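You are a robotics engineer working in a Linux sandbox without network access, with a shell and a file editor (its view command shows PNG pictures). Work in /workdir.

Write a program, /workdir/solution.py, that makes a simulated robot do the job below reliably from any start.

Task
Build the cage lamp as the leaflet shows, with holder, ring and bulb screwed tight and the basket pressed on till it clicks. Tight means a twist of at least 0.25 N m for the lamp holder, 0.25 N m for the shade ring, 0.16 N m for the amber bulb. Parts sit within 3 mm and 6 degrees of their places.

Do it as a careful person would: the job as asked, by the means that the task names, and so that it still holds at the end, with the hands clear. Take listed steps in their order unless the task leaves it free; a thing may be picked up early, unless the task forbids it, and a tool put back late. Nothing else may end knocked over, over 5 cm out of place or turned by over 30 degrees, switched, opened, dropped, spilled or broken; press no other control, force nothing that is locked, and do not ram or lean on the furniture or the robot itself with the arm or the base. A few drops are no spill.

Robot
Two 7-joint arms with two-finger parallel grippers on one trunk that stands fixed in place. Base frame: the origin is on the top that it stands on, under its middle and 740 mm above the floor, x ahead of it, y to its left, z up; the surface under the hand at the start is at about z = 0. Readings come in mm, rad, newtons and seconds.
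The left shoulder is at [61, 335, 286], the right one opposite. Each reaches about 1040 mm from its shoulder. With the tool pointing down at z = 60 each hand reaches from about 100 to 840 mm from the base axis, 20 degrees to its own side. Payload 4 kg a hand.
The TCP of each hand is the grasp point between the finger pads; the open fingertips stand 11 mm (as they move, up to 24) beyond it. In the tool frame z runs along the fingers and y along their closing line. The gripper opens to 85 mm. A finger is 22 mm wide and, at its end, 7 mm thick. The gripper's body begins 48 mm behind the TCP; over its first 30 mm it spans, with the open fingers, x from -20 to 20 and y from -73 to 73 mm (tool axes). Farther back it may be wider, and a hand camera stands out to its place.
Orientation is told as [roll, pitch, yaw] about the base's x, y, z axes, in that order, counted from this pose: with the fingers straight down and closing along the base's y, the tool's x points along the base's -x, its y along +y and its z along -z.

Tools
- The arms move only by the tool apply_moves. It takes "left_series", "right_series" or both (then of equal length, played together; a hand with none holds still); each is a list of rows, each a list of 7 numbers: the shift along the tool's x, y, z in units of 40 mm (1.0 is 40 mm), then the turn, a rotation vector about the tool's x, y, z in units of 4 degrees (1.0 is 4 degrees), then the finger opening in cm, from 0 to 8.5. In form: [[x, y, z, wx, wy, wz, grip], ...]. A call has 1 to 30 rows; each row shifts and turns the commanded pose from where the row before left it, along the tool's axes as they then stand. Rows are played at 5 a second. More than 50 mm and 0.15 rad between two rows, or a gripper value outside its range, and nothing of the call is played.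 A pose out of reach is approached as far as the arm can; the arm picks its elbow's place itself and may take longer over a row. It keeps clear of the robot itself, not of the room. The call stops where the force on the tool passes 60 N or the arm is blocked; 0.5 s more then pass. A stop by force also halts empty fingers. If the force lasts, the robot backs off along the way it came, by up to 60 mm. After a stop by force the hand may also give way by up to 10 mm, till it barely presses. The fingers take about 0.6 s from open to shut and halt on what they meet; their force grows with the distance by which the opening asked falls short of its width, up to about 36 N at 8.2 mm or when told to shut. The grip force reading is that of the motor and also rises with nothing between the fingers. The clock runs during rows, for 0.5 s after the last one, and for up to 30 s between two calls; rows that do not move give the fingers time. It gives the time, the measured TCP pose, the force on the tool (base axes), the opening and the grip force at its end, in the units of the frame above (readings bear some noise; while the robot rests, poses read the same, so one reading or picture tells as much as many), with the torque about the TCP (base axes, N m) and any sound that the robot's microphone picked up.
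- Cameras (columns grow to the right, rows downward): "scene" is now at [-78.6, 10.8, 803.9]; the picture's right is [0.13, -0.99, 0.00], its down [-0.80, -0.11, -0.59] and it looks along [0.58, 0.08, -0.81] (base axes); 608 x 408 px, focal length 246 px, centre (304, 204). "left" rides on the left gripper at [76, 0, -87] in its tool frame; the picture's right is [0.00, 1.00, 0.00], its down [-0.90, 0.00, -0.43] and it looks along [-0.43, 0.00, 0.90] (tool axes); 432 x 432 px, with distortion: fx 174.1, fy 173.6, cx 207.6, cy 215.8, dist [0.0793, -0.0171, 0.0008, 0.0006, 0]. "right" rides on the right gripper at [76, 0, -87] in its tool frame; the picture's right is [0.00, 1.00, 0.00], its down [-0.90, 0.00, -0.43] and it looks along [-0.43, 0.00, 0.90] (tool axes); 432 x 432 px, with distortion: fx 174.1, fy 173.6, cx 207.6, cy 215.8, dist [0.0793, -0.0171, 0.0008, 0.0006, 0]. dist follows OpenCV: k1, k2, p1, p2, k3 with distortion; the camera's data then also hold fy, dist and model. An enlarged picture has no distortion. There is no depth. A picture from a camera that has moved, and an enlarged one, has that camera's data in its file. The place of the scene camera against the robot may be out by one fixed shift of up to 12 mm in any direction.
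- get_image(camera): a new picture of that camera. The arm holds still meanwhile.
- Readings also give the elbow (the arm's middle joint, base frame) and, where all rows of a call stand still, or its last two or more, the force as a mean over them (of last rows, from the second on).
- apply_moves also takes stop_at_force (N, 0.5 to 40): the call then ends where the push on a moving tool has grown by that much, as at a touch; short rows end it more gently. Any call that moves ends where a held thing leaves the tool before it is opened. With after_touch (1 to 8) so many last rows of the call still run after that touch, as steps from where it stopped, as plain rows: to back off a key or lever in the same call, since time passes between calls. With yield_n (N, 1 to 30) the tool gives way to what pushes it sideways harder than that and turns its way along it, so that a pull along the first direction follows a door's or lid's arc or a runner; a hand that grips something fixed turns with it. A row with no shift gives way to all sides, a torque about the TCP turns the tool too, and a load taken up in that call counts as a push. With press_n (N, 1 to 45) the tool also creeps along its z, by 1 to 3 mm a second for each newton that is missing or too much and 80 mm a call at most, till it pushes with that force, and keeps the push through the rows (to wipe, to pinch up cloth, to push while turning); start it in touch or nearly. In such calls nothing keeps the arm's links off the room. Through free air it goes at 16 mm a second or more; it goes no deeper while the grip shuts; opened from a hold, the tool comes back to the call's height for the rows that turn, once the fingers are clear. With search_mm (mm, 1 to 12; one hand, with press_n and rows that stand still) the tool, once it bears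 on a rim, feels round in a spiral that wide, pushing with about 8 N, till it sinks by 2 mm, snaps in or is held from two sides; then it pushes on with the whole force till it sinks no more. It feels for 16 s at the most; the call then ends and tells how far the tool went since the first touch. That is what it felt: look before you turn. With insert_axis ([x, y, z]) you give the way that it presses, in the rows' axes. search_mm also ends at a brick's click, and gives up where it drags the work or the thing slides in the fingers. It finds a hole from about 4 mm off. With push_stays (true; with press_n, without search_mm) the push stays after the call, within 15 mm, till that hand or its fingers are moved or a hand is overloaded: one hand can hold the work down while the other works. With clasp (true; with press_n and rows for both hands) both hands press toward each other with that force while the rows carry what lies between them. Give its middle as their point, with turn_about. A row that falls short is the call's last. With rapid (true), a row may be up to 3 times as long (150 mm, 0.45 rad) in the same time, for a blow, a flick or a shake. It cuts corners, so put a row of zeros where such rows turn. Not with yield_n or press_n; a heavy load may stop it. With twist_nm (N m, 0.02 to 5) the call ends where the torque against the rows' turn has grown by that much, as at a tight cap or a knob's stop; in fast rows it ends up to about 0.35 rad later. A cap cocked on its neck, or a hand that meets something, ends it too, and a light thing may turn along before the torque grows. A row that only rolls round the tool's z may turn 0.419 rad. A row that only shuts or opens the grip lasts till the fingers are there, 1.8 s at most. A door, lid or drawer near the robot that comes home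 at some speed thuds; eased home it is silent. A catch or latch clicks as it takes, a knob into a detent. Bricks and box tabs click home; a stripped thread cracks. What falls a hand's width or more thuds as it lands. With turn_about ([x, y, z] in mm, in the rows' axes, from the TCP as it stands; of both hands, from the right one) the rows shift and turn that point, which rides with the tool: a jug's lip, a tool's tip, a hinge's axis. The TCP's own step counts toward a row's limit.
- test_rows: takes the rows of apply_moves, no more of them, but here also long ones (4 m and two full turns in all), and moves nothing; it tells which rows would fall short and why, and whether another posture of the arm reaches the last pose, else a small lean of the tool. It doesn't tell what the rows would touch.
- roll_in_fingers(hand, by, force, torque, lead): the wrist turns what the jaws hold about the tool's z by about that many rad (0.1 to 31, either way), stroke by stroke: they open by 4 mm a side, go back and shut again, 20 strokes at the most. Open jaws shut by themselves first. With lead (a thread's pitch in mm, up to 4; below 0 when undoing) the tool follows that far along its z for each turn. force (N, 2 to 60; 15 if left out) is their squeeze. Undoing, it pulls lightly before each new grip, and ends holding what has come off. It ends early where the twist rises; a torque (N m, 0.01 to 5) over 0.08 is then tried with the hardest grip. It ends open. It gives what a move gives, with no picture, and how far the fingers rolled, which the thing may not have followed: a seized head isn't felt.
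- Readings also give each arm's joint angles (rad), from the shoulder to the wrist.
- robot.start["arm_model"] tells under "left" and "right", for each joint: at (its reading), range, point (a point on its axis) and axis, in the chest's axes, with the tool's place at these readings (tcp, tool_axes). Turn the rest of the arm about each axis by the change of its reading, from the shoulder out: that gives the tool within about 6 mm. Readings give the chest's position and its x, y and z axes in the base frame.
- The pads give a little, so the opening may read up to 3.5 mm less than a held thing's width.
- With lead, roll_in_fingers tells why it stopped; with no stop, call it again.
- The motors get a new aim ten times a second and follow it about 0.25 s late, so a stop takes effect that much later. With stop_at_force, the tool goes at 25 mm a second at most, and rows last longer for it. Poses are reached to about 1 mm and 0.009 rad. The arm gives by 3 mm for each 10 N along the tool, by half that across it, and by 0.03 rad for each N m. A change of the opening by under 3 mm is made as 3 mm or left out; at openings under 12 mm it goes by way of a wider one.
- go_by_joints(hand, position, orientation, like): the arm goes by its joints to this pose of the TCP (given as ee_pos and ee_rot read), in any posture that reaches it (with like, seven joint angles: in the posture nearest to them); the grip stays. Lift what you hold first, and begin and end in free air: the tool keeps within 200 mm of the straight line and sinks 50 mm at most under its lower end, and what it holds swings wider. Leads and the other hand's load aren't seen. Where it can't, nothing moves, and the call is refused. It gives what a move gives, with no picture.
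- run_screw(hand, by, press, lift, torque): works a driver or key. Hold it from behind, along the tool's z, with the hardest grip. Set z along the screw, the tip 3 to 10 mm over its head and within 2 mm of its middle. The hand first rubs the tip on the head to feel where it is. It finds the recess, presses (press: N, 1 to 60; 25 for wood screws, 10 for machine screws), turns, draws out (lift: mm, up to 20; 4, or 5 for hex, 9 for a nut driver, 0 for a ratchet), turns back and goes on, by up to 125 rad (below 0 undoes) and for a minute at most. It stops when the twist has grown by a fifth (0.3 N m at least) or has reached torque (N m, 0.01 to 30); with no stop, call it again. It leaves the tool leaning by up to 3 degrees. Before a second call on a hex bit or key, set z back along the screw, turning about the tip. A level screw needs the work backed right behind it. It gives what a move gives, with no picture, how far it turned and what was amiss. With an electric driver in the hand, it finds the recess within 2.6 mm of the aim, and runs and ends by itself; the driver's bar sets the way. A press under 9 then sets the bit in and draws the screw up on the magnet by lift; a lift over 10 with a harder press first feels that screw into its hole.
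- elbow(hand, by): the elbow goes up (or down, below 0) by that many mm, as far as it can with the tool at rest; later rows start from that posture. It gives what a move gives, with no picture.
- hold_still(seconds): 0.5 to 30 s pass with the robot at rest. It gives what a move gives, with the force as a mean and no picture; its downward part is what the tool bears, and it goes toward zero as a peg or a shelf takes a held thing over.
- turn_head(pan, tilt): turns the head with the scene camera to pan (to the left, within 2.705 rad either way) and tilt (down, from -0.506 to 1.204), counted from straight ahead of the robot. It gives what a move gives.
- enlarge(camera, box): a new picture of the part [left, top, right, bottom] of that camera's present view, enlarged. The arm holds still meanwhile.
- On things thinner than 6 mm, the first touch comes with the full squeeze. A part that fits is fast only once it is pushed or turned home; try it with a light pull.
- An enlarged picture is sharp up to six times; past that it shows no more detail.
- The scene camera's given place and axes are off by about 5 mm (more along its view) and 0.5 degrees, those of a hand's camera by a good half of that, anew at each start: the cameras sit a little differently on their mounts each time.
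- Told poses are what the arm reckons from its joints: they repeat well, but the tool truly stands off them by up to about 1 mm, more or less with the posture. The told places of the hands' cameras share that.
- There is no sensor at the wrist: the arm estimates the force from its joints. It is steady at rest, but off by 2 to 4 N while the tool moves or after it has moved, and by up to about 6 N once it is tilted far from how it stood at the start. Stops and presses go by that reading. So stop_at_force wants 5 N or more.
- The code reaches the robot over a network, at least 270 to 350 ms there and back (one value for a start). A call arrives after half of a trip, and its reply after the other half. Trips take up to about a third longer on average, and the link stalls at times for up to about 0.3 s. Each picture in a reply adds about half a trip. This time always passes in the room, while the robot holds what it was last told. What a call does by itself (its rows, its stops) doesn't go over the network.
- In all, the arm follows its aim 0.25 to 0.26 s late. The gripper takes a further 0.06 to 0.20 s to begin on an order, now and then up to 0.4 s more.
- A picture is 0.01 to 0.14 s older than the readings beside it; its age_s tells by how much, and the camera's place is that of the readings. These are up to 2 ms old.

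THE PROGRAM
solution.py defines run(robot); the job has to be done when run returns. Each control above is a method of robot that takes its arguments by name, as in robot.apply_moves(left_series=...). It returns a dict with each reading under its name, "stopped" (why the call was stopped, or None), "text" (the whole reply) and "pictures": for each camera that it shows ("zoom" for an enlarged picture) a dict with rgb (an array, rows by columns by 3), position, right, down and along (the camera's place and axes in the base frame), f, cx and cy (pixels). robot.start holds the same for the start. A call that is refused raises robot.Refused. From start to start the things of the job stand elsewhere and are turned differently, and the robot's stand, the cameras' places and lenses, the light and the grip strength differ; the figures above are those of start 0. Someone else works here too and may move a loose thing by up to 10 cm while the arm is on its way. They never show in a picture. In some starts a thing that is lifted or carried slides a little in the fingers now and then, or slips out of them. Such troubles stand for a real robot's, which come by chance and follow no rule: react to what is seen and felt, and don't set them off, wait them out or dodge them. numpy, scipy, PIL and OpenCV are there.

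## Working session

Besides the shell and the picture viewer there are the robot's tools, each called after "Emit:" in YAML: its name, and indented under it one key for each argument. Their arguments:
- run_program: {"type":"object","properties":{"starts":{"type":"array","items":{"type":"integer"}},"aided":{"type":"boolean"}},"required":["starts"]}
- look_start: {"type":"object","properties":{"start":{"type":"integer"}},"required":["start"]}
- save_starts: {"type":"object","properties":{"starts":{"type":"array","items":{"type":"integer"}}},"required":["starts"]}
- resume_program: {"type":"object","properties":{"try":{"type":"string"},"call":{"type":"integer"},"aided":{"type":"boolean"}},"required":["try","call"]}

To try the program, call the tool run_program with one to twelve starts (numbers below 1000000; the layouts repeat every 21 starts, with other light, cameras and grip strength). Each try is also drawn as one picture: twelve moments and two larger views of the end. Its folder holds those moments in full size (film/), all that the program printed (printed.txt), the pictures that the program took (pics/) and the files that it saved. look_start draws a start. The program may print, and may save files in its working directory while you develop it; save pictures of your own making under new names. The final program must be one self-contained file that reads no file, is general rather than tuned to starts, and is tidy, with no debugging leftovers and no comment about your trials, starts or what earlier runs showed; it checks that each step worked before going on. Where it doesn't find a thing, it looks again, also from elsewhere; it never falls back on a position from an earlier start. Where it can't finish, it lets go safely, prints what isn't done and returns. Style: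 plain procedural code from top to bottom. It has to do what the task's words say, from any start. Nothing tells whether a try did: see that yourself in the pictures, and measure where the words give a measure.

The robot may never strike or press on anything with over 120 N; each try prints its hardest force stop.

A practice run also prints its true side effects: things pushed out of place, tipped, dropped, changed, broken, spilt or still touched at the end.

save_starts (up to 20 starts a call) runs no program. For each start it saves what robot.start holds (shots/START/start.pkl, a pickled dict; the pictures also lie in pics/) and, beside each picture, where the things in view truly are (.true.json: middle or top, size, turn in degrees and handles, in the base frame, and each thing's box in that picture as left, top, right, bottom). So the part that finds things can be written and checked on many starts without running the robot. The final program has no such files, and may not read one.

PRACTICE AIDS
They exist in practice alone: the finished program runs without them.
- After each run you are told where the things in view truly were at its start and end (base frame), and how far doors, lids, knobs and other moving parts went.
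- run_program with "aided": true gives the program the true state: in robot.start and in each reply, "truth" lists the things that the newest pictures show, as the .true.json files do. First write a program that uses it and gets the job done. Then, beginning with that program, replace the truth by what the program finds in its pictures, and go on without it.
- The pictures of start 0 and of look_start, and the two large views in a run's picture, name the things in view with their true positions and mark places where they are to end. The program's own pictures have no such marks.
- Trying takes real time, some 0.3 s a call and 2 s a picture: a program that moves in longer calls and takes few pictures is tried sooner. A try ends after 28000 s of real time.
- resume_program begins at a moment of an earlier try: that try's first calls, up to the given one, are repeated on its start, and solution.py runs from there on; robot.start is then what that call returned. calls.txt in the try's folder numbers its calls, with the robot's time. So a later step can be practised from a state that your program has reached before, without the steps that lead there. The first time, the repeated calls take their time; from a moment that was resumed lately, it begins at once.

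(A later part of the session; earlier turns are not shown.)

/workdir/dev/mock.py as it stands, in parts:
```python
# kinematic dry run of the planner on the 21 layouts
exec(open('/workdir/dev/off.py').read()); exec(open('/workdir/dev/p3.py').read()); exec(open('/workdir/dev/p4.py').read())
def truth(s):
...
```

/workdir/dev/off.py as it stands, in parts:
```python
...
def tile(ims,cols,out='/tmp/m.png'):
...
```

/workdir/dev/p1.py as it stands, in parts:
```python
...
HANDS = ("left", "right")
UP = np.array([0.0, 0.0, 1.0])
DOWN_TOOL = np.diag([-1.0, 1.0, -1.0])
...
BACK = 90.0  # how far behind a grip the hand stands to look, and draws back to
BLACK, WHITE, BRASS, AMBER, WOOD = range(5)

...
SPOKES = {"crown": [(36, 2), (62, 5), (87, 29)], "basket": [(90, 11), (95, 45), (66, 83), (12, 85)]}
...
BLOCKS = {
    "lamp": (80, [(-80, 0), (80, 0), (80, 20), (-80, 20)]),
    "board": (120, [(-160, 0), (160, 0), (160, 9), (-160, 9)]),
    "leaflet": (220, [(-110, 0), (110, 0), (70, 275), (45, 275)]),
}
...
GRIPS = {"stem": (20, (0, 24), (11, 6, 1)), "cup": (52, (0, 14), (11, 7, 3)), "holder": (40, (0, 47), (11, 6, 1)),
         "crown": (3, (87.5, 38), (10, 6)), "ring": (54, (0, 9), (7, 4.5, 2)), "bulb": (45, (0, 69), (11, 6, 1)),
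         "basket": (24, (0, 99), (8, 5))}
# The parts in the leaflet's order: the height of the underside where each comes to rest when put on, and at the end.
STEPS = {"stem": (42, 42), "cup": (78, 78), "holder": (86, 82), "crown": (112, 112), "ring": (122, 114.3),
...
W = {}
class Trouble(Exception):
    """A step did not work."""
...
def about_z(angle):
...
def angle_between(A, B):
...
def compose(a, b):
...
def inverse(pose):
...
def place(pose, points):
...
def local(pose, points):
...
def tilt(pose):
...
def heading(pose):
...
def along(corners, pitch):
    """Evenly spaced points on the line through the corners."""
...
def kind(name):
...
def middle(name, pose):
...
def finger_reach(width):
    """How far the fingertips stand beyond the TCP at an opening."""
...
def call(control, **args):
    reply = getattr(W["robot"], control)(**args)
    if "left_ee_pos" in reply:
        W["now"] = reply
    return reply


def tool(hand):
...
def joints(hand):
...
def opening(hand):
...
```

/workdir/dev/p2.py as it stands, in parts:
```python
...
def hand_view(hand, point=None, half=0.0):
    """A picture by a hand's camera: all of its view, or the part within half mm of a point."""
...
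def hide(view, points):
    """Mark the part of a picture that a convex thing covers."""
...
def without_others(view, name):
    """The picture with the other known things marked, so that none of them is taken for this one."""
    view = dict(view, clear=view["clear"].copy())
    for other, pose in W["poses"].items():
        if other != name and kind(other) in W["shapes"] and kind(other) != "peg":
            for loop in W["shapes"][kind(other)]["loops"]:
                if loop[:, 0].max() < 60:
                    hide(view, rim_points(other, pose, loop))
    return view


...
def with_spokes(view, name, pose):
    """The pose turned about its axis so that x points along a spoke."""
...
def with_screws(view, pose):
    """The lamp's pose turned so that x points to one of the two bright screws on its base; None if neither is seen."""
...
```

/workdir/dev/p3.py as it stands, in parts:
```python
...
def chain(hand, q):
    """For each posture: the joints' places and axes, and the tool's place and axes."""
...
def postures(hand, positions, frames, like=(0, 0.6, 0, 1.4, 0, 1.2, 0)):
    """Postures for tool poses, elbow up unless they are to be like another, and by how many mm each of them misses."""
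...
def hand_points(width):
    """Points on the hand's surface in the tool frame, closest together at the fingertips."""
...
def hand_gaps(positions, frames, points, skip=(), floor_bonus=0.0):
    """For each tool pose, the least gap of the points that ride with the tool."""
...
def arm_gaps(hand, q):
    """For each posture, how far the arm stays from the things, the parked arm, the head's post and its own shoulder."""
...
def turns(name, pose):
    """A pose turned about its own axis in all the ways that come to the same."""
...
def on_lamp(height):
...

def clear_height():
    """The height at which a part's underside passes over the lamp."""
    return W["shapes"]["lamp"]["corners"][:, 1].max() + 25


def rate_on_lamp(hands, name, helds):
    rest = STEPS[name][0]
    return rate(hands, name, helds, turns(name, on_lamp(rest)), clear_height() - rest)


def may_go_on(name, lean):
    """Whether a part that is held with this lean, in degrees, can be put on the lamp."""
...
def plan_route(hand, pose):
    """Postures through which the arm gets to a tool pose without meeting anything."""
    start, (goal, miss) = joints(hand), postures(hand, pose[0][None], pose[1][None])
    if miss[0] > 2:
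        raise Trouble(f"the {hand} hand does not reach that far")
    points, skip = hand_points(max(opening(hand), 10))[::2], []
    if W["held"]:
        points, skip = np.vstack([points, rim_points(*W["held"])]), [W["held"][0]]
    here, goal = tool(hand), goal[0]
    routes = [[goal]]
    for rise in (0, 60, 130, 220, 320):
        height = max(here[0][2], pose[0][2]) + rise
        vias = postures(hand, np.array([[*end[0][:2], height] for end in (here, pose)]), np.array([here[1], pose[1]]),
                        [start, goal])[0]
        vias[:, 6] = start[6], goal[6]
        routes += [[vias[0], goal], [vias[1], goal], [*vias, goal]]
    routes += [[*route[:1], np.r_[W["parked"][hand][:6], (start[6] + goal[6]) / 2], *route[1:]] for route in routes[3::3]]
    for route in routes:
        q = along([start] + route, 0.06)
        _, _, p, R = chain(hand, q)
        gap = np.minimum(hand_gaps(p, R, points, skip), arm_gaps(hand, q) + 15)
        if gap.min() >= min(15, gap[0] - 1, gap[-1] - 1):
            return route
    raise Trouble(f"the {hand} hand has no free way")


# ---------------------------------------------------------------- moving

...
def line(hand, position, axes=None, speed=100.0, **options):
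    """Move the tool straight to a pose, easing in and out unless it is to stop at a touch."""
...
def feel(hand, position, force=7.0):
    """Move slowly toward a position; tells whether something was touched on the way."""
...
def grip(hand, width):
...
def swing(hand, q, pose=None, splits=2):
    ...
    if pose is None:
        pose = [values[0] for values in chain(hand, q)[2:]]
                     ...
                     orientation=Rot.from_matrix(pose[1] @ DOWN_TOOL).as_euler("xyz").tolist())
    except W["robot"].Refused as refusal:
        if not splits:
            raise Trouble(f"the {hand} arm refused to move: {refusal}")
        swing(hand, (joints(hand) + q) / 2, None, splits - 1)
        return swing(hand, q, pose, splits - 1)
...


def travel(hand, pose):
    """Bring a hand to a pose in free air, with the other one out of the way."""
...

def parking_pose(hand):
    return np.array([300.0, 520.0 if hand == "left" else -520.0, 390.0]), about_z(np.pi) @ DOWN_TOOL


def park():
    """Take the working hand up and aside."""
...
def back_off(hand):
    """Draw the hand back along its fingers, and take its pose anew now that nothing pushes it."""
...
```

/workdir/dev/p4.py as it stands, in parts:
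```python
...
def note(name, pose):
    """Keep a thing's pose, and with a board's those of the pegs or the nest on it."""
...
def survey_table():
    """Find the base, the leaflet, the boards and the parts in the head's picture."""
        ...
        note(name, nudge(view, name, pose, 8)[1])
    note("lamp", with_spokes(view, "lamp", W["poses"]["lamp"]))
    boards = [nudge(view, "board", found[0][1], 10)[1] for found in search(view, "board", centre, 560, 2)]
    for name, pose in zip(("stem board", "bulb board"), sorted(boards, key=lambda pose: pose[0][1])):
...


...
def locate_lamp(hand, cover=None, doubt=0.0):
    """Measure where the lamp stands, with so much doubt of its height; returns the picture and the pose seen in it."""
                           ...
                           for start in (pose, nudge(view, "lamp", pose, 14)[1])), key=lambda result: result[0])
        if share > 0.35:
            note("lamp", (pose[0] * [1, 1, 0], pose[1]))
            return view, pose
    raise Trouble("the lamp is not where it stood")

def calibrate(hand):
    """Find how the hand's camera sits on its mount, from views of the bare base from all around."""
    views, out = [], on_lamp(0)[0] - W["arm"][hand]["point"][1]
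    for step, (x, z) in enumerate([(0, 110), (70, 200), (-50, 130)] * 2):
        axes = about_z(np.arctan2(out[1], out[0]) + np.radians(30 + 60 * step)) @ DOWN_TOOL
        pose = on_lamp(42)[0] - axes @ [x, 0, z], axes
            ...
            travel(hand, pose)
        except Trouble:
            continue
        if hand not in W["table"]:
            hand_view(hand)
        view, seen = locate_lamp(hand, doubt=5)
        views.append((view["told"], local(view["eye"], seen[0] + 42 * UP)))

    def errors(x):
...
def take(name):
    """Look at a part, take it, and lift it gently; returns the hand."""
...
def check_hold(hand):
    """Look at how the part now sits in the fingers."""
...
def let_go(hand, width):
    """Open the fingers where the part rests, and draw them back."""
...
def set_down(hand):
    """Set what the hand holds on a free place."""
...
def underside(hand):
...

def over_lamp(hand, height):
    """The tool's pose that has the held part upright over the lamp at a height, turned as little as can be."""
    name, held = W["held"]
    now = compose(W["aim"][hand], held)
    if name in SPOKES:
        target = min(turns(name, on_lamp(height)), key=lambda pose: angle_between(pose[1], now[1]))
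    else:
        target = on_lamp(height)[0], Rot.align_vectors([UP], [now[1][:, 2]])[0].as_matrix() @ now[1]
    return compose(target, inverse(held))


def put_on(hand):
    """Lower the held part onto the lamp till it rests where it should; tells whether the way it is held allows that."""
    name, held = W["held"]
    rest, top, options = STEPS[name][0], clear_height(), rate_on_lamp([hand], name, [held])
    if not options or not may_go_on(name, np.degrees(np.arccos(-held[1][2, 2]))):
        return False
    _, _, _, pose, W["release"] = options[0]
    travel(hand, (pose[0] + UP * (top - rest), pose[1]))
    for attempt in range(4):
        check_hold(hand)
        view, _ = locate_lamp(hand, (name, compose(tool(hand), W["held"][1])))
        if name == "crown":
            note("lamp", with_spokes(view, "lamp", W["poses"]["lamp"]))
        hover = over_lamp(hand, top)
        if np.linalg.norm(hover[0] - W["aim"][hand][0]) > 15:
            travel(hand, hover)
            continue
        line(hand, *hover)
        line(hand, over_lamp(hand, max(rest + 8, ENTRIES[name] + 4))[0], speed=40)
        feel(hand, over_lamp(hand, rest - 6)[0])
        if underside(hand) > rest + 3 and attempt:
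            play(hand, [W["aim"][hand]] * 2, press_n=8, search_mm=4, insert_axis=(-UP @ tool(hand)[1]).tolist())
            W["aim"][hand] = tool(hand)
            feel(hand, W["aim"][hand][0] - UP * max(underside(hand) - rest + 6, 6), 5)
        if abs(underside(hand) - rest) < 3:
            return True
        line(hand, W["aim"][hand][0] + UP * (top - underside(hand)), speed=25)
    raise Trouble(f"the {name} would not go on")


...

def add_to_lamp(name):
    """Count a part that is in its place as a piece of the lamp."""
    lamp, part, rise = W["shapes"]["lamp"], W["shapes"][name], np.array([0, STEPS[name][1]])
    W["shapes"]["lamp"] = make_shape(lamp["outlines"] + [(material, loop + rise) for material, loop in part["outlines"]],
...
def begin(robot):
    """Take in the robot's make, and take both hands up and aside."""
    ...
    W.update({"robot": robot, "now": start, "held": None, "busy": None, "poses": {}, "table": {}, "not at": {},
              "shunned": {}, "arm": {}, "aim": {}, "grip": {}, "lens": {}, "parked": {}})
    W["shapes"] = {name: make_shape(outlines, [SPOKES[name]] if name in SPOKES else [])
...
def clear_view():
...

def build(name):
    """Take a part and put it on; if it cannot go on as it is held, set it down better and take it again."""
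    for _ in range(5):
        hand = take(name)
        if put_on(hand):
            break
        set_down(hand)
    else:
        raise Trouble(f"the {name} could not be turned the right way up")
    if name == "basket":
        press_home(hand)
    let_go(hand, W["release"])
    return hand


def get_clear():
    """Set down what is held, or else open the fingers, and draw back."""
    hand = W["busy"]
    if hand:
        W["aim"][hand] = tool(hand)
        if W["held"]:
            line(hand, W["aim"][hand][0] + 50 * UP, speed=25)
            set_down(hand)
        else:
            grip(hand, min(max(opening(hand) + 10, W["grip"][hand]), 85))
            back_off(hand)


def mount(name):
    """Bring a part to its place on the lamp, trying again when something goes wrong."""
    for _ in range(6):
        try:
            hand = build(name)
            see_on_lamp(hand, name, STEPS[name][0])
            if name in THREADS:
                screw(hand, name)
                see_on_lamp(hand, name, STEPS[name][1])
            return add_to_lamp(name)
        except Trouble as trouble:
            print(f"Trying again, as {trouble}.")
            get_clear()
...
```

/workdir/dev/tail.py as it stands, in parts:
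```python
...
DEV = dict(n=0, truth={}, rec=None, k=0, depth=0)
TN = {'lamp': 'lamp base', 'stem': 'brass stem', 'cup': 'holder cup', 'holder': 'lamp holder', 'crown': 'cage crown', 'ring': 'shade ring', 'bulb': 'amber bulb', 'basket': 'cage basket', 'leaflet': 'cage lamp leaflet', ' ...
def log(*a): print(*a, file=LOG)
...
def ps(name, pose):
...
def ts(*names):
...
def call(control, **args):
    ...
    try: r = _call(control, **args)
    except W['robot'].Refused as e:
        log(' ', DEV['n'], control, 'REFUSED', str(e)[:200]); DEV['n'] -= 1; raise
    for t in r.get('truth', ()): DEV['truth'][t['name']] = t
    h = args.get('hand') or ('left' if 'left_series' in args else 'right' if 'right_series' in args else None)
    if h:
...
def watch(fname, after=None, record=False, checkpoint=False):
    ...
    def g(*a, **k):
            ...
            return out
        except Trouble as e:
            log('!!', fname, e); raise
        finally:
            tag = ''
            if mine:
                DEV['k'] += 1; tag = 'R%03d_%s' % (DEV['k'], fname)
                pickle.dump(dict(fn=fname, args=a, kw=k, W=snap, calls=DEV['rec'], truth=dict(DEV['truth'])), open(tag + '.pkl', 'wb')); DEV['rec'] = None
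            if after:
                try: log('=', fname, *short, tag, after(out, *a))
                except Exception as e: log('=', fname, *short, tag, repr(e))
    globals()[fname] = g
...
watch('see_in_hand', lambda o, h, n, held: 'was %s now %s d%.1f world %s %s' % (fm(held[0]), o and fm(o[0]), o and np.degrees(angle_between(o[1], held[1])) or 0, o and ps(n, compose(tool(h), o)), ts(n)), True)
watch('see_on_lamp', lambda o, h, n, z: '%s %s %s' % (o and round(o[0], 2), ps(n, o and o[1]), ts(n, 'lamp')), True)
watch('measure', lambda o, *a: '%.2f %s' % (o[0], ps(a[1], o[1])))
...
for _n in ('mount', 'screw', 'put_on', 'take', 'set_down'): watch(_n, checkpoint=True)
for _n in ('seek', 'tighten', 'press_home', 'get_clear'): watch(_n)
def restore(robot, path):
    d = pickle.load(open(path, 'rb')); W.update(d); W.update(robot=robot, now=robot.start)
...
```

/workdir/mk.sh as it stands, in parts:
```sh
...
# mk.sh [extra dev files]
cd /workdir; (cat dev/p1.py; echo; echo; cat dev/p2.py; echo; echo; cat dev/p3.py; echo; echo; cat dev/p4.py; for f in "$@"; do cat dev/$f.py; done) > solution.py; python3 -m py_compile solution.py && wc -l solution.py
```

```bash
cd /workdir; cp -r dev /tmp/dev_017; python3 - <<'E'
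def sub(path, pairs):
    s=open(path).read()
    for a,b in pairs:
        if isinstance(a,tuple):
            i=s.index(a[0]); j=s.index(a[1],i) if a[1] else len(s); s=s[:i]+b+s[j:]
        else:
            assert s.count(a)==1,(a,s.count(a)); s=s.replace(a,b)
    open(path,'w').write(s)

sub('dev/p1.py',[
(('# The parts in the leaflet','W = {}'),'''# The parts in the leaflet's order, with the height of the underside where each may first meet the lamp on its way
# down, where it comes to rest, and where it is in the end.
STEPS = {"stem": (90, 42, 42), "cup": (90, 78, 78), "holder": (101, 86, 82), "crown": (140, 111.5, 111.5),
         "ring": (140, 122, 114.3), "bulb": (140, 129.5, 117), "basket": (156, 149.5, 148)}
# The threads: turns to the seat, the height of the fingertips, and the mean twist (N m) over so many small steps
# at which the part is tight with some to spare.
THREADS = {"holder": (4, 122, 0.3, 15), "ring": (3, 122, 0.38, 3), "bulb": (3, 178, 0.25, 6)}

'''),
('''    reply = getattr(W["robot"], control)(**args)
''','''    try:
        reply = getattr(W["robot"], control)(**args)
    except W["robot"].Refused as refusal:
        raise Trouble(f"the robot refused a call ({refusal})") from refusal
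'''),
])
sub('dev/p2.py',[
('''    for other, pose in W["poses"].items():
        if other != name and kind(other) in W["shapes"]''','''    for other, pose in W["poses"].items():
        if other == "leaflet" != name:
            half, side = BLOCKS[other]
            hide(view, place(pose, [(x, y, z) for x in (-half, half) for y, z in side]))
        if other != name and kind(other) in W["shapes"]'''),
])
sub('dev/p3.py',[
('''max() + 25''','''max() + 25'''),
('''    return W["shapes"]["lamp"]["corners"][:, 1].max() + 25''','''    return max(W["shapes"]["lamp"]["corners"][:, 1].max() + 25, CRUISE + 5)'''),
('rest = STEPS[name][0]','rest = STEPS[name][1]'),
(('    for route in routes:\n','# ---------------------------------------------------------------- moving'),'''    shortfalls = []
    for route in routes:
        q = along([start] + route, 0.06)
        _, _, p, R = chain(hand, q)
        gap = np.minimum(hand_gaps(p, R, points, skip), arm_gaps(hand, q) + 15)
        midway = np.minimum(*[np.linalg.norm(p[:, :2] - end[:2], axis=1) for end in (p[0], p[-1])]) > 70
        low = (p[:, 2] + (R[:, 2] @ points.T).min(1) < CRUISE)[midway].any()
        shortfalls.append(max(min(15, gap[0] - 1, gap[-1] - 1) - gap.min(), 0) + low + 99 * (gap.min() < 0))
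        if shortfalls[-1] == 0:
            break
    if min(shortfalls) > 9:
        raise Trouble(f"the {hand} hand has no free way")
    return routes[np.argmin(shortfalls)]


'''),
('''    for rise in (0, 60, 130, 220, 320):''','''    for rise in (0, 40, 90, 150, 220, 320):'''),
('''    except W["robot"].Refused as refusal:
        if not splits:
            raise Trouble(f"the {hand} arm refused to move: {refusal}")
''','''    except Trouble:
        if not splits:
            raise
'''),
('''def parking_pose(hand):''','''def go_over_lamp(heights, spin=0.0):
    """Bring a hand that reaches all these heights over the lamp to the first, pointing down; returns the hand."""
    frames = np.array([about_z(a) @ DOWN_TOOL for a in np.radians(np.arange(0, 360, 15))])
    for hand in sorted(HANDS, key=lambda hand: hand != W["busy"]):
        q, miss = postures(hand, np.array([on_lamp(height)[0] for height in heights]), frames[[0] * len(heights)])
        if miss.max() < 1 and arm_gaps(hand, q).min() > 0:
            rolls = postures(hand, np.tile(on_lamp(heights[0])[0], (len(frames), 1)), frames)[0][:, 6]
            wanted = joints(hand)[6] + spin
            wanted = (wanted + np.pi) % (2 * np.pi) - np.pi if spin else wanted
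            travel(hand, (on_lamp(heights[0])[0], frames[np.abs(rolls - np.clip(wanted, -2.6, 2.6)).argmin()]))
            return hand
    raise Trouble("neither hand reaches over the lamp")


def parking_pose(hand):'''),
])
sub('dev/p1.py',[('''BLACK, WHITE, BRASS, AMBER, WOOD = range(5)''','''CRUISE = 125.0  # the height above which longer ways pass over any loose part, wherever it may have been put
BLACK, WHITE, BRASS, AMBER, WOOD = range(5)''')])
sub('dev/p4.py',[
('''    note("lamp", with_spokes(view, "lamp", W["poses"]["lamp"]))
    boards''','''    note("lamp", with_screws(view, W["poses"]["lamp"]) or W["poses"]["lamp"])
    boards'''),
('''        if share > 0.35:
            note(''','''        if share > 0.35:
            pose = with_screws(view, pose) or pose
            note('''),
('''    for step, (x, z) in enumerate([(0, 110), (70, 200), (-50, 130)] * 2):
''','''    for step, (x, z) in enumerate([(0, 110), (70, 200), (-50, 130)] * 4):
'''),
('''        view, seen = locate_lamp(hand, doubt=5)
        views.append((view["told"], local(view["eye"], seen[0] + 42 * UP)))
''','''        before = on_lamp(0)[0]
        view, seen = locate_lamp(hand, doubt=5)
        if np.linalg.norm(on_lamp(0)[0] - before) > 14:
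            views.clear()
        views.append((view["told"], local(view["eye"], seen[0] + 42 * UP)))
        if len(views) == 6:
            break
'''),
(('def over_lamp','def add_to_lamp'),'''def over_lamp(hand, height):
    """The tool's pose that has the held part upright over the lamp at a height, turned as little as can be."""
    name, held = W["held"]
    now = compose(W["aim"][hand], held)
    if name in SPOKES:
        target = min(turns(name, goal_on_lamp(name, height)), key=lambda pose: angle_between(pose[1], now[1]))
    else:
        target = on_lamp(height)[0], Rot.align_vectors([UP], [now[1][:, 2]])[0].as_matrix() @ now[1]
    return compose(target, inverse(held))


def put_on(hand):
    """Lower the held part onto the lamp till it rests where it should; returns the opening that frees it there.

    Returns None if the part cannot go on as it is held.
    """
    name, held = W["held"]
    (entry, rest, _), top, options = STEPS[name], clear_height(), rate_on_lamp([hand], name, [held])
    if not options or not may_go_on(name, np.degrees(np.arccos(-held[1][2, 2]))):
        return None
    _, _, _, pose, width = options[0]
    travel(hand, (pose[0] + UP * (top - rest), pose[1]))
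    lifted = False
    for aside in np.array([(0, 0, 0)] * 3 + [(1.3, 0, 0), (-1.3, 0, 0), (0, 1.3, 0), (0, -1.3, 0)]):
        check_hold(hand)
        try:
            view, _ = locate_lamp(hand, (name, compose(tool(hand), W["held"][1])))
        except Trouble:
            if lifted and feel(hand, W["aim"][hand][0] - UP * (top - rest + 10)):
                return width  # the part had caught, and the lamp had come up with it
            raise
        if name == "basket":
            W["spokes"] = W["poses"]["lamp"][1].T @ with_spokes(view, "crown", on_lamp(STEPS["crown"][2]))[1]
        hover = over_lamp(hand, top)
        if np.linalg.norm(hover[0] - W["aim"][hand][0]) > 15:
            travel(hand, hover)
            continue
        line(hand, hover[0] + aside, hover[1])
        line(hand, over_lamp(hand, entry + 5)[0] + aside, speed=40)
        if feel(hand, over_lamp(hand, rest - 8)[0] + aside) and abs(underside(hand) - rest) < 3.3:
            return width
        line(hand, W["aim"][hand][0] + UP * (top - underside(hand)), speed=25)
        lifted = True
    raise Trouble(f"the {name} would not go on")


def see_on_lamp(hand, name, height):
    """Whether the hand's camera sees a part upright on the lamp at about a height."""
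    locate_lamp(hand, (name, on_lamp(height)))
    view = hand_view(hand, middle(name, on_lamp(height)), W["shapes"][name]["size"] * 1.15 + 10)
    share, pose = fit(view, name, on_lamp(height), [1, 1, 3, 0.04, 0.04, 0], reach=7)
    return share > 0.4 and abs(pose[0][2] - height) < 5 and tilt(pose) < 0.1


def is_on_lamp(name, height):
    """Look whether a part is on the lamp at about a height: from where the hand is, then from other sides."""
    for spin in (0.0, 2.1, 2.1):
        hand = W["busy"]
        if spin or not hand or tool(hand)[1][2, 2] > -0.9:
            hand = go_over_lamp([height + 2 * W["shapes"][name]["middle"][2] + 70], spin)
        if see_on_lamp(hand, name, height):
            return True
    return False


def roll_room(hand):
    """How far the wrist can still roll clockwise, and back."""
    axes, frame = [values[0] for values in chain(hand, joints(hand))[1::2]]
    q = joints(hand)[6] * np.sign(axes[6] @ frame[:, 2])
    return 2.9 - q, 2.9 + q


def roll(hand, angle, sink=0.0, step=0.4, **options):
    """Roll the tool clockwise about its z while it sinks."""
    position, axes = W["aim"][hand]
    count = max(int(np.ceil(abs(angle) / step)), 1)
    shares = np.arange(1, count + 1) / count
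    return play(hand, [(position + axes[:, 2] * sink * s, axes @ about_z(angle * s)) for s in shares], **options)


def tighten(hand, name):
    """Turn the part on in small steps, with the lamp pressed onto the top; tells whether it became tight.

    The twist is felt at rest after each step, and counted from what was felt while the thread still ran free.
    """
    _, _, wanted, count = THREADS[name]
    line(hand, W["aim"][hand][0] - 4 * UP, speed=15)
    felt = []
    while len(felt) < 60 and roll_room(hand)[0] > 0.05:
        position, axes = W["aim"][hand]
        felt.append(play(hand, [(position, axes @ about_z(0.03))] * 3)[hand + "_moment"][2])
        if len(felt) >= count and np.mean(felt[-count:]) - np.clip(np.mean(felt[:8]), 0, 0.12) > wanted:
            return True
    return False


def screw_height(name):
    """The height of a screwed part's underside, as far as it has been turned."""
    return np.interp(W["turned"], [0, 2 * np.pi * THREADS[name][0]], STEPS[name][1:])


def screw(name):
    """Turn a part that rests on its thread home, stroke by stroke, and tighten it."""
    width, (seat, tips, _, _), facet = GRIPS[name][0], THREADS[name], np.pi / 6
    height = tips + finger_reach(width)
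    hand = go_over_lamp([height + 70, height])
    grip(hand, width + 20)
    locate_lamp(hand, (name, on_lamp(screw_height(name))))
    position = on_lamp(height)[0]
    line(hand, position + 70 * UP)
    line(hand, position + 40 * UP)
    if feel(hand, position) and tool(hand)[0][2] > height + 2:
        raise Trouble(f"the fingers did not get around the {name} on the lamp")
    for _ in range(12):
        grip(hand, width + 10)
        line(hand, position, about_z(heading(compose(tool(hand), (0 * UP, DOWN_TOOL)))) @ DOWN_TOOL)
        roll(hand, -(roll_room(hand)[1] // facet) * facet)
        grip(hand, 0)
        if abs(opening(hand) - width) > 4:
            raise Trouble(f"the fingers did not close on the {name} on the lamp")
        line(hand, position - 4 * UP)
        room, free, before = roll_room(hand)[0], 2 * np.pi * seat - 0.6 - W["turned"], screw_height(name)
        last = 0 <= free < room - 1.5
        angle = free if last else min(room - 0.4, free - 0.2 if free > 0 else room - 1.5)
        W["turned"] += angle
        stopped = roll(hand, angle, before - screw_height(name), 0.3, twist_nm=0.4)["stopped"]
        tight = (stopped or last) and tighten(hand, name)
        W["turned"] += room - roll_room(hand)[0] - angle
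        if tight:
            grip(hand, width + 10)
            line(hand, position)
            return back_off(hand)
    raise Trouble(f"the {name} turns without getting tight")


def press_home(hand):
    """Press the basket down till it clicks."""
    position, axes = W["aim"][hand]
    for depth in range(4, 32, 3):
        reply = play(hand, [(position - depth * UP, axes)])
        if "snap" in reply.get("heard", "") or "click" in reply.get("heard", ""):
            return line(hand, position - 2 * UP)
        if reply["stopped"] or reply[hand + "_wrist_force"][2] > 38:
            break
    line(hand, position)
    raise Trouble("the basket did not click")


'''),
('np.array([0, STEPS[name][1]])','np.array([0, STEPS[name][2]])'),
('''"shunned": {}, "arm": {},''','''"shunned": {}, "turned": 0.0, "spokes": about_z(0.04), "arm": {},'''),
(('def build',None),'''def build(name):
    """Take a part and put it on; if it cannot go on as it is held, set it down better and take it again."""
    for _ in range(5):
        hand = take(name)
        width = put_on(hand)
        if width:
            if name == "basket":
                press_home(hand)
            return let_go(hand, width)
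        set_down(hand)
    raise Trouble(f"the {name} could not be turned the right way up")


def get_clear():
    """Set down what is held; or, if the fingers are at something, open them and draw back."""
    hand = W["busy"]
    if hand:
        W["aim"][hand] = position, axes = tool(hand)
        if W["held"]:
            line(hand, position + UP * np.clip(clear_height() - underside(hand), 0, 50), speed=25)
            set_down(hand)
        elif hand_gaps(position[None], axes[None], hand_points(max(opening(hand), 10)))[0] < 25:
            grip(hand, max(opening(hand) + 10, W["grip"][hand]))
            back_off(hand)


def mount(name):
    """Bring a part to its place on the lamp, trying again when something goes wrong."""
    placed = False
    for attempt in range(7):
        try:
            if attempt:
                get_clear()
            if not placed:
                build(name)
                placed, W["turned"] = True, 0.0
            if not is_on_lamp(name, screw_height(name) if name in THREADS else STEPS[name][2]) and not W["turned"]:
                placed = False
                W["poses"].pop(name, None)
                raise Trouble(f"the {name} is not on the lamp")
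            if name in THREADS:
                screw(name)
                if not is_on_lamp(name, STEPS[name][2]):
                    raise Trouble(f"the {name} is not screwed home")
            return add_to_lamp(name)
        except Trouble as trouble:
            print(f"Trying again, as {trouble}.")
    raise Trouble(f"the {name} could not be mounted")


def run(robot):
    begin(robot)
    left = list(STEPS)
    try:
        clear_view()
        survey_table()
        for hand in HANDS:
            calibrate(hand)
        while left:
            mount(left[0])
            left.pop(0)
        print("The lamp is built.")
    except Trouble as trouble:
        print(f"Stopped, as {trouble}. Not mounted: {', '.join(left)}.")
    for _ in range(3):
        try:
            get_clear()
            return park()
        except Trouble as trouble:
            print(f"The hand is not clear yet, as {trouble}.")
'''),
])
sub('dev/p3.py',[
('''def clear_height():''','''def goal_on_lamp(name, height):
    """The pose that a part is given on the lamp; the spokes of crown and basket are to be in line with the screws."""
    origin, axes = on_lamp(height)
    return origin, axes @ W["spokes"] if name in SPOKES else axes


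def clear_height():'''),
('turns(name, on_lamp(rest))','turns(name, goal_on_lamp(name, rest))'),
])
sub('dev/tail.py',[
('''    except W['robot'].Refused as e:
        log(' ', DEV['n'], control, 'REFUSED', str(e)[:200]); DEV['n'] -= 1; raise
    for t in r.get('truth', ()): DEV['truth'][t['name']] = t
''','''    except Trouble as e:
        log('!!', DEV['n'], control, 'REFUSED', str(e)[:250]); DEV['n'] -= 1; raise
    for t in r.get('truth', ()):
        DEV['truth'][t['name']] = t
        o = DEV.setdefault('last', {}).setdefault(t['name'], t)
        if np.abs(np.subtract(o['centre'], t['centre'])).max() > 3 or abs((o['yaw'] - t['yaw'] + 180) % 360 - 180) > 2.5:
            DEV['last'][t['name']] = t
            if t['name'] != TN.get(DEV.get('part')): log('~ moved', t['name'], o['centre'], o['yaw'], '->', t['centre'], t['yaw'], 't', t['tilt'])
    if r.get('heard'): log('~ heard', r['heard'])
'''),
("""lambda o, h, n, z: '%s %s %s' % (o and round(o[0], 2), ps(n, o and o[1]), ts(n, 'lamp'))""","""lambda o, h, n, z: '%s %.2f %s %s' % (o, DEV['fit'][0], ps(n, DEV['fit'][1]), ts(n, 'lamp'))"""),
("""for _n in ('seek', 'tighten', 'press_home', 'get_clear'): watch(_n)
""","""for _n in ('seek', 'press_home', 'get_clear'): watch(_n)
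_fit, _mount, _tighten, _put_on, _play = fit, mount, tighten, put_on, play
def fit(*a, **k):
    DEV['fit'] = _fit(*a, **k); return DEV['fit']
def mount(name):
    DEV['part'] = name; return _mount(name)
def put_on(hand):
    o = _put_on(hand); log('= put_on', o, 'underside %.1f' % underside(hand)); return o
def play(hand, poses, *a, **k):
    r = _play(hand, poses, *a, **k); DEV.setdefault('mz', []).append(r[hand + '_moment'][2]); return r
def tighten(hand, name):
    DEV['mz'] = []; log('> tighten', name, 'turned %.0f' % np.degrees(W['turned']), 'call', DEV['n']); o = _tighten(hand, name)
    log('= tighten', o, 'call', DEV['n'], 'Fz', W['now'][hand + '_wrist_force'][2], ' '.join('%d' % round(m * 100) for m in DEV['mz'][1:])); return o
"""),
])
E
./mk.sh tail; cat dev/mock.py | head -90
```

```text
1639 solution.py
# kinematic dry run of the planner on the 21 layouts
exec(open('/workdir/dev/off.py').read()); exec(open('/workdir/dev/p3.py').read()); exec(open('/workdir/dev/p4.py').read())
def truth(s):
    d={}
    for c in ['scene','left','right']:
        for t in json.load(open(f'/workdir/shots/{s}/pics/000_{c}.true.json'))['things']: d[t['name']]=t
    return d
class Rb:
    class Refused(Exception): pass
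    def __init__(self,s):
        self.start=pickle.load(open(f'/workdir/shots/{s}/start.pkl','rb')); self.now={k:v for k,v in self.start.items() if k not in('pictures',)}; self.now['stopped']=None; self.t=0; self.cmd={}
    def setq(self,h,q):
        _,_,p,R=chain(h,q); self.now=dict(self.now); n=self.now; n[h+'_joint angles']=q; n[h+'_ee_pos']=p[0]; n[h+'_ee_rot']=Rot.from_matrix(R[0]@DOWN_TOOL).as_euler('xyz'); self.cmd[h]=(p[0],R[0])
    def ik(self,h,P,Rt,q):
        lo,hi=W['arm'][h]['range'].T
        for it in range(12):
            pts,axs,p,R=chain(h,q)
            e=np.r_[(P-p[0])/300,Rot.from_matrix(Rt@R[0].T).as_rotvec()]
            if np.linalg.norm(e)<1e-4: break
            J=np.c_[np.cross(axs[0],p[0]-pts[0])/300,axs[0]].T
            q=np.clip(q+J.T@np.linalg.solve(J@J.T+5e-4*np.eye(6),e),lo,hi)
        if np.linalg.norm(e)>0.01: print('   SHORT',h,np.round(e,3),q.round(2))
        return q
    def go_by_joints(self,hand,position,orientation,like):
        q=self.ik(hand,np.array(position),Rot.from_euler('xyz',orientation).as_matrix()@DOWN_TOOL,np.array(like))
        self.t+=np.abs(q-self.now[hand+'_joint angles']).max()/0.33+1; self.setq(hand,q); return self.now
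    def turn_head(self,**k): return self.now
    def apply_moves(self,**k):
        h='left' if 'left_series' in k else 'right'; rows=np.array(k[h+'_series']); assert 1<=len(rows)<=30
        p,R=self.cmd.get(h) or tool(h); q=np.array(self.now[h+'_joint angles'])
        for r in rows:
            assert np.linalg.norm(r[:3])*40<=50 and (np.linalg.norm(r[3:6])*4<=8.59 or (np.abs(r[3:5]).max()<1e-6 and abs(r[5])*4<24)),r
            assert 0<=r[6]<=8.5
            p=p+R@r[:3]*40; R=R@turn(np.radians(r[3:6]*4)); q=self.ik(h,p,R,q)
        self.setq(h,q); self.t+=len(rows)*.2+.9
        self.now[h+'_gripper_width']=max(rows[-1,6]*10,GRIPS[W['cur']][0]-.5 if 'cur' in W else 0)
        self.now[h+'_moment']=[0,0,.5]; self.now['heard']='snap'; self.now['stopped']='x' if 'twist_nm' in k else None
        return self.now
def true_pose(name,t,sign=1):
    c=np.array(t['centre'],float); y=np.radians(t['yaw'] or 0)
    if name=='lamp': return c*[1,1,0],about_z(y)
    if name=='leaflet' or 'board' in name: return None
    if t['tilt']<3: ax=about_z(y)
    else: ax=about_z(y+sign*np.pi/2)@turn([0,np.radians(t['tilt']),0])
    o=c-ax@SH[name]['middle']
    lo=lowest(name,(o,ax)); 
    if t['tilt']<3 or lo<0: o[2]+=(9 if lo>5 else 0)-lo
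    return o,ax
def survey_table():
    T=W['T']
    note('lamp',true_pose('lamp',T[NAMES['lamp']]))
    for n in ('leaflet','stem board','bulb board'):
        t=T[NAMES[n]]; note(n,(np.array(t['centre'])*[1,1,0.],about_z(np.radians(t['yaw']%180))))
    for n in STEPS:
        if NAMES[n] in T: note(n,true_pose(n,T[NAMES[n]],W['sign']))
        else: print('not in truth',n)
def locate(hand,name): return True
def locate_lamp(hand,*a): return None,None
def with_spokes(v,n,p): return p
def see_in_hand(hand,name,held): return held
def see_on_lamp(hand,name,h): return 1,on_lamp(h)
def hand_view(*a): return None
def calibrate(h): pass
def seek(n): raise SystemExit('seek '+n)
def feel(hand,position,force=7):
    if W['held']:
        name,held=W['held']; pose=compose((position,W['aim'][hand][1]),held)
        if np.linalg.norm(pose[0][:2]-W['poses']['lamp'][0][:2])<10: position=position+UP*max(0,STEPS[name][0]-pose[0][2])
        else: position=position+UP*12
    line(hand,position,speed=25,stop_at_force=7); return True
_take=take
def take(name):
    W['cur']=name; t0=time.process_time(); h=_take(name); n,held=W['held']
    out.append('%s:%s%d(w%d,%.0fs)'%(name,h[0],round(np.degrees(np.arccos(np.clip(-held[1][2,2],-1,1)))),W['taken from'][1]-GRIPS[name][0],time.process_time()-t0)); return h
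_sd=set_down
def set_down(h):
    n=W['held'][0]; _sd(h); p=W['poses'][n]; out.append('-> %s t%d'%(p[0].round().astype(int).tolist(),np.degrees(tilt(p))))
_begin=begin
def dry(s,sign=1):
    global out,begin
    out=[]; W.clear(); r=Rb(s)
    def begin(robot): _begin(robot); W['T']=truth(s); W['sign']=sign
    t0=time.time(); run(r); print(s,sign,'sim %d cpu %d'%(r.t,time.time()-t0),' '.join(out),flush=True)
if __name__=='__main__':
    for a in sys.argv[1:]: dry(abs(int(a)),-1 if a[0]=='-' else 1)
```

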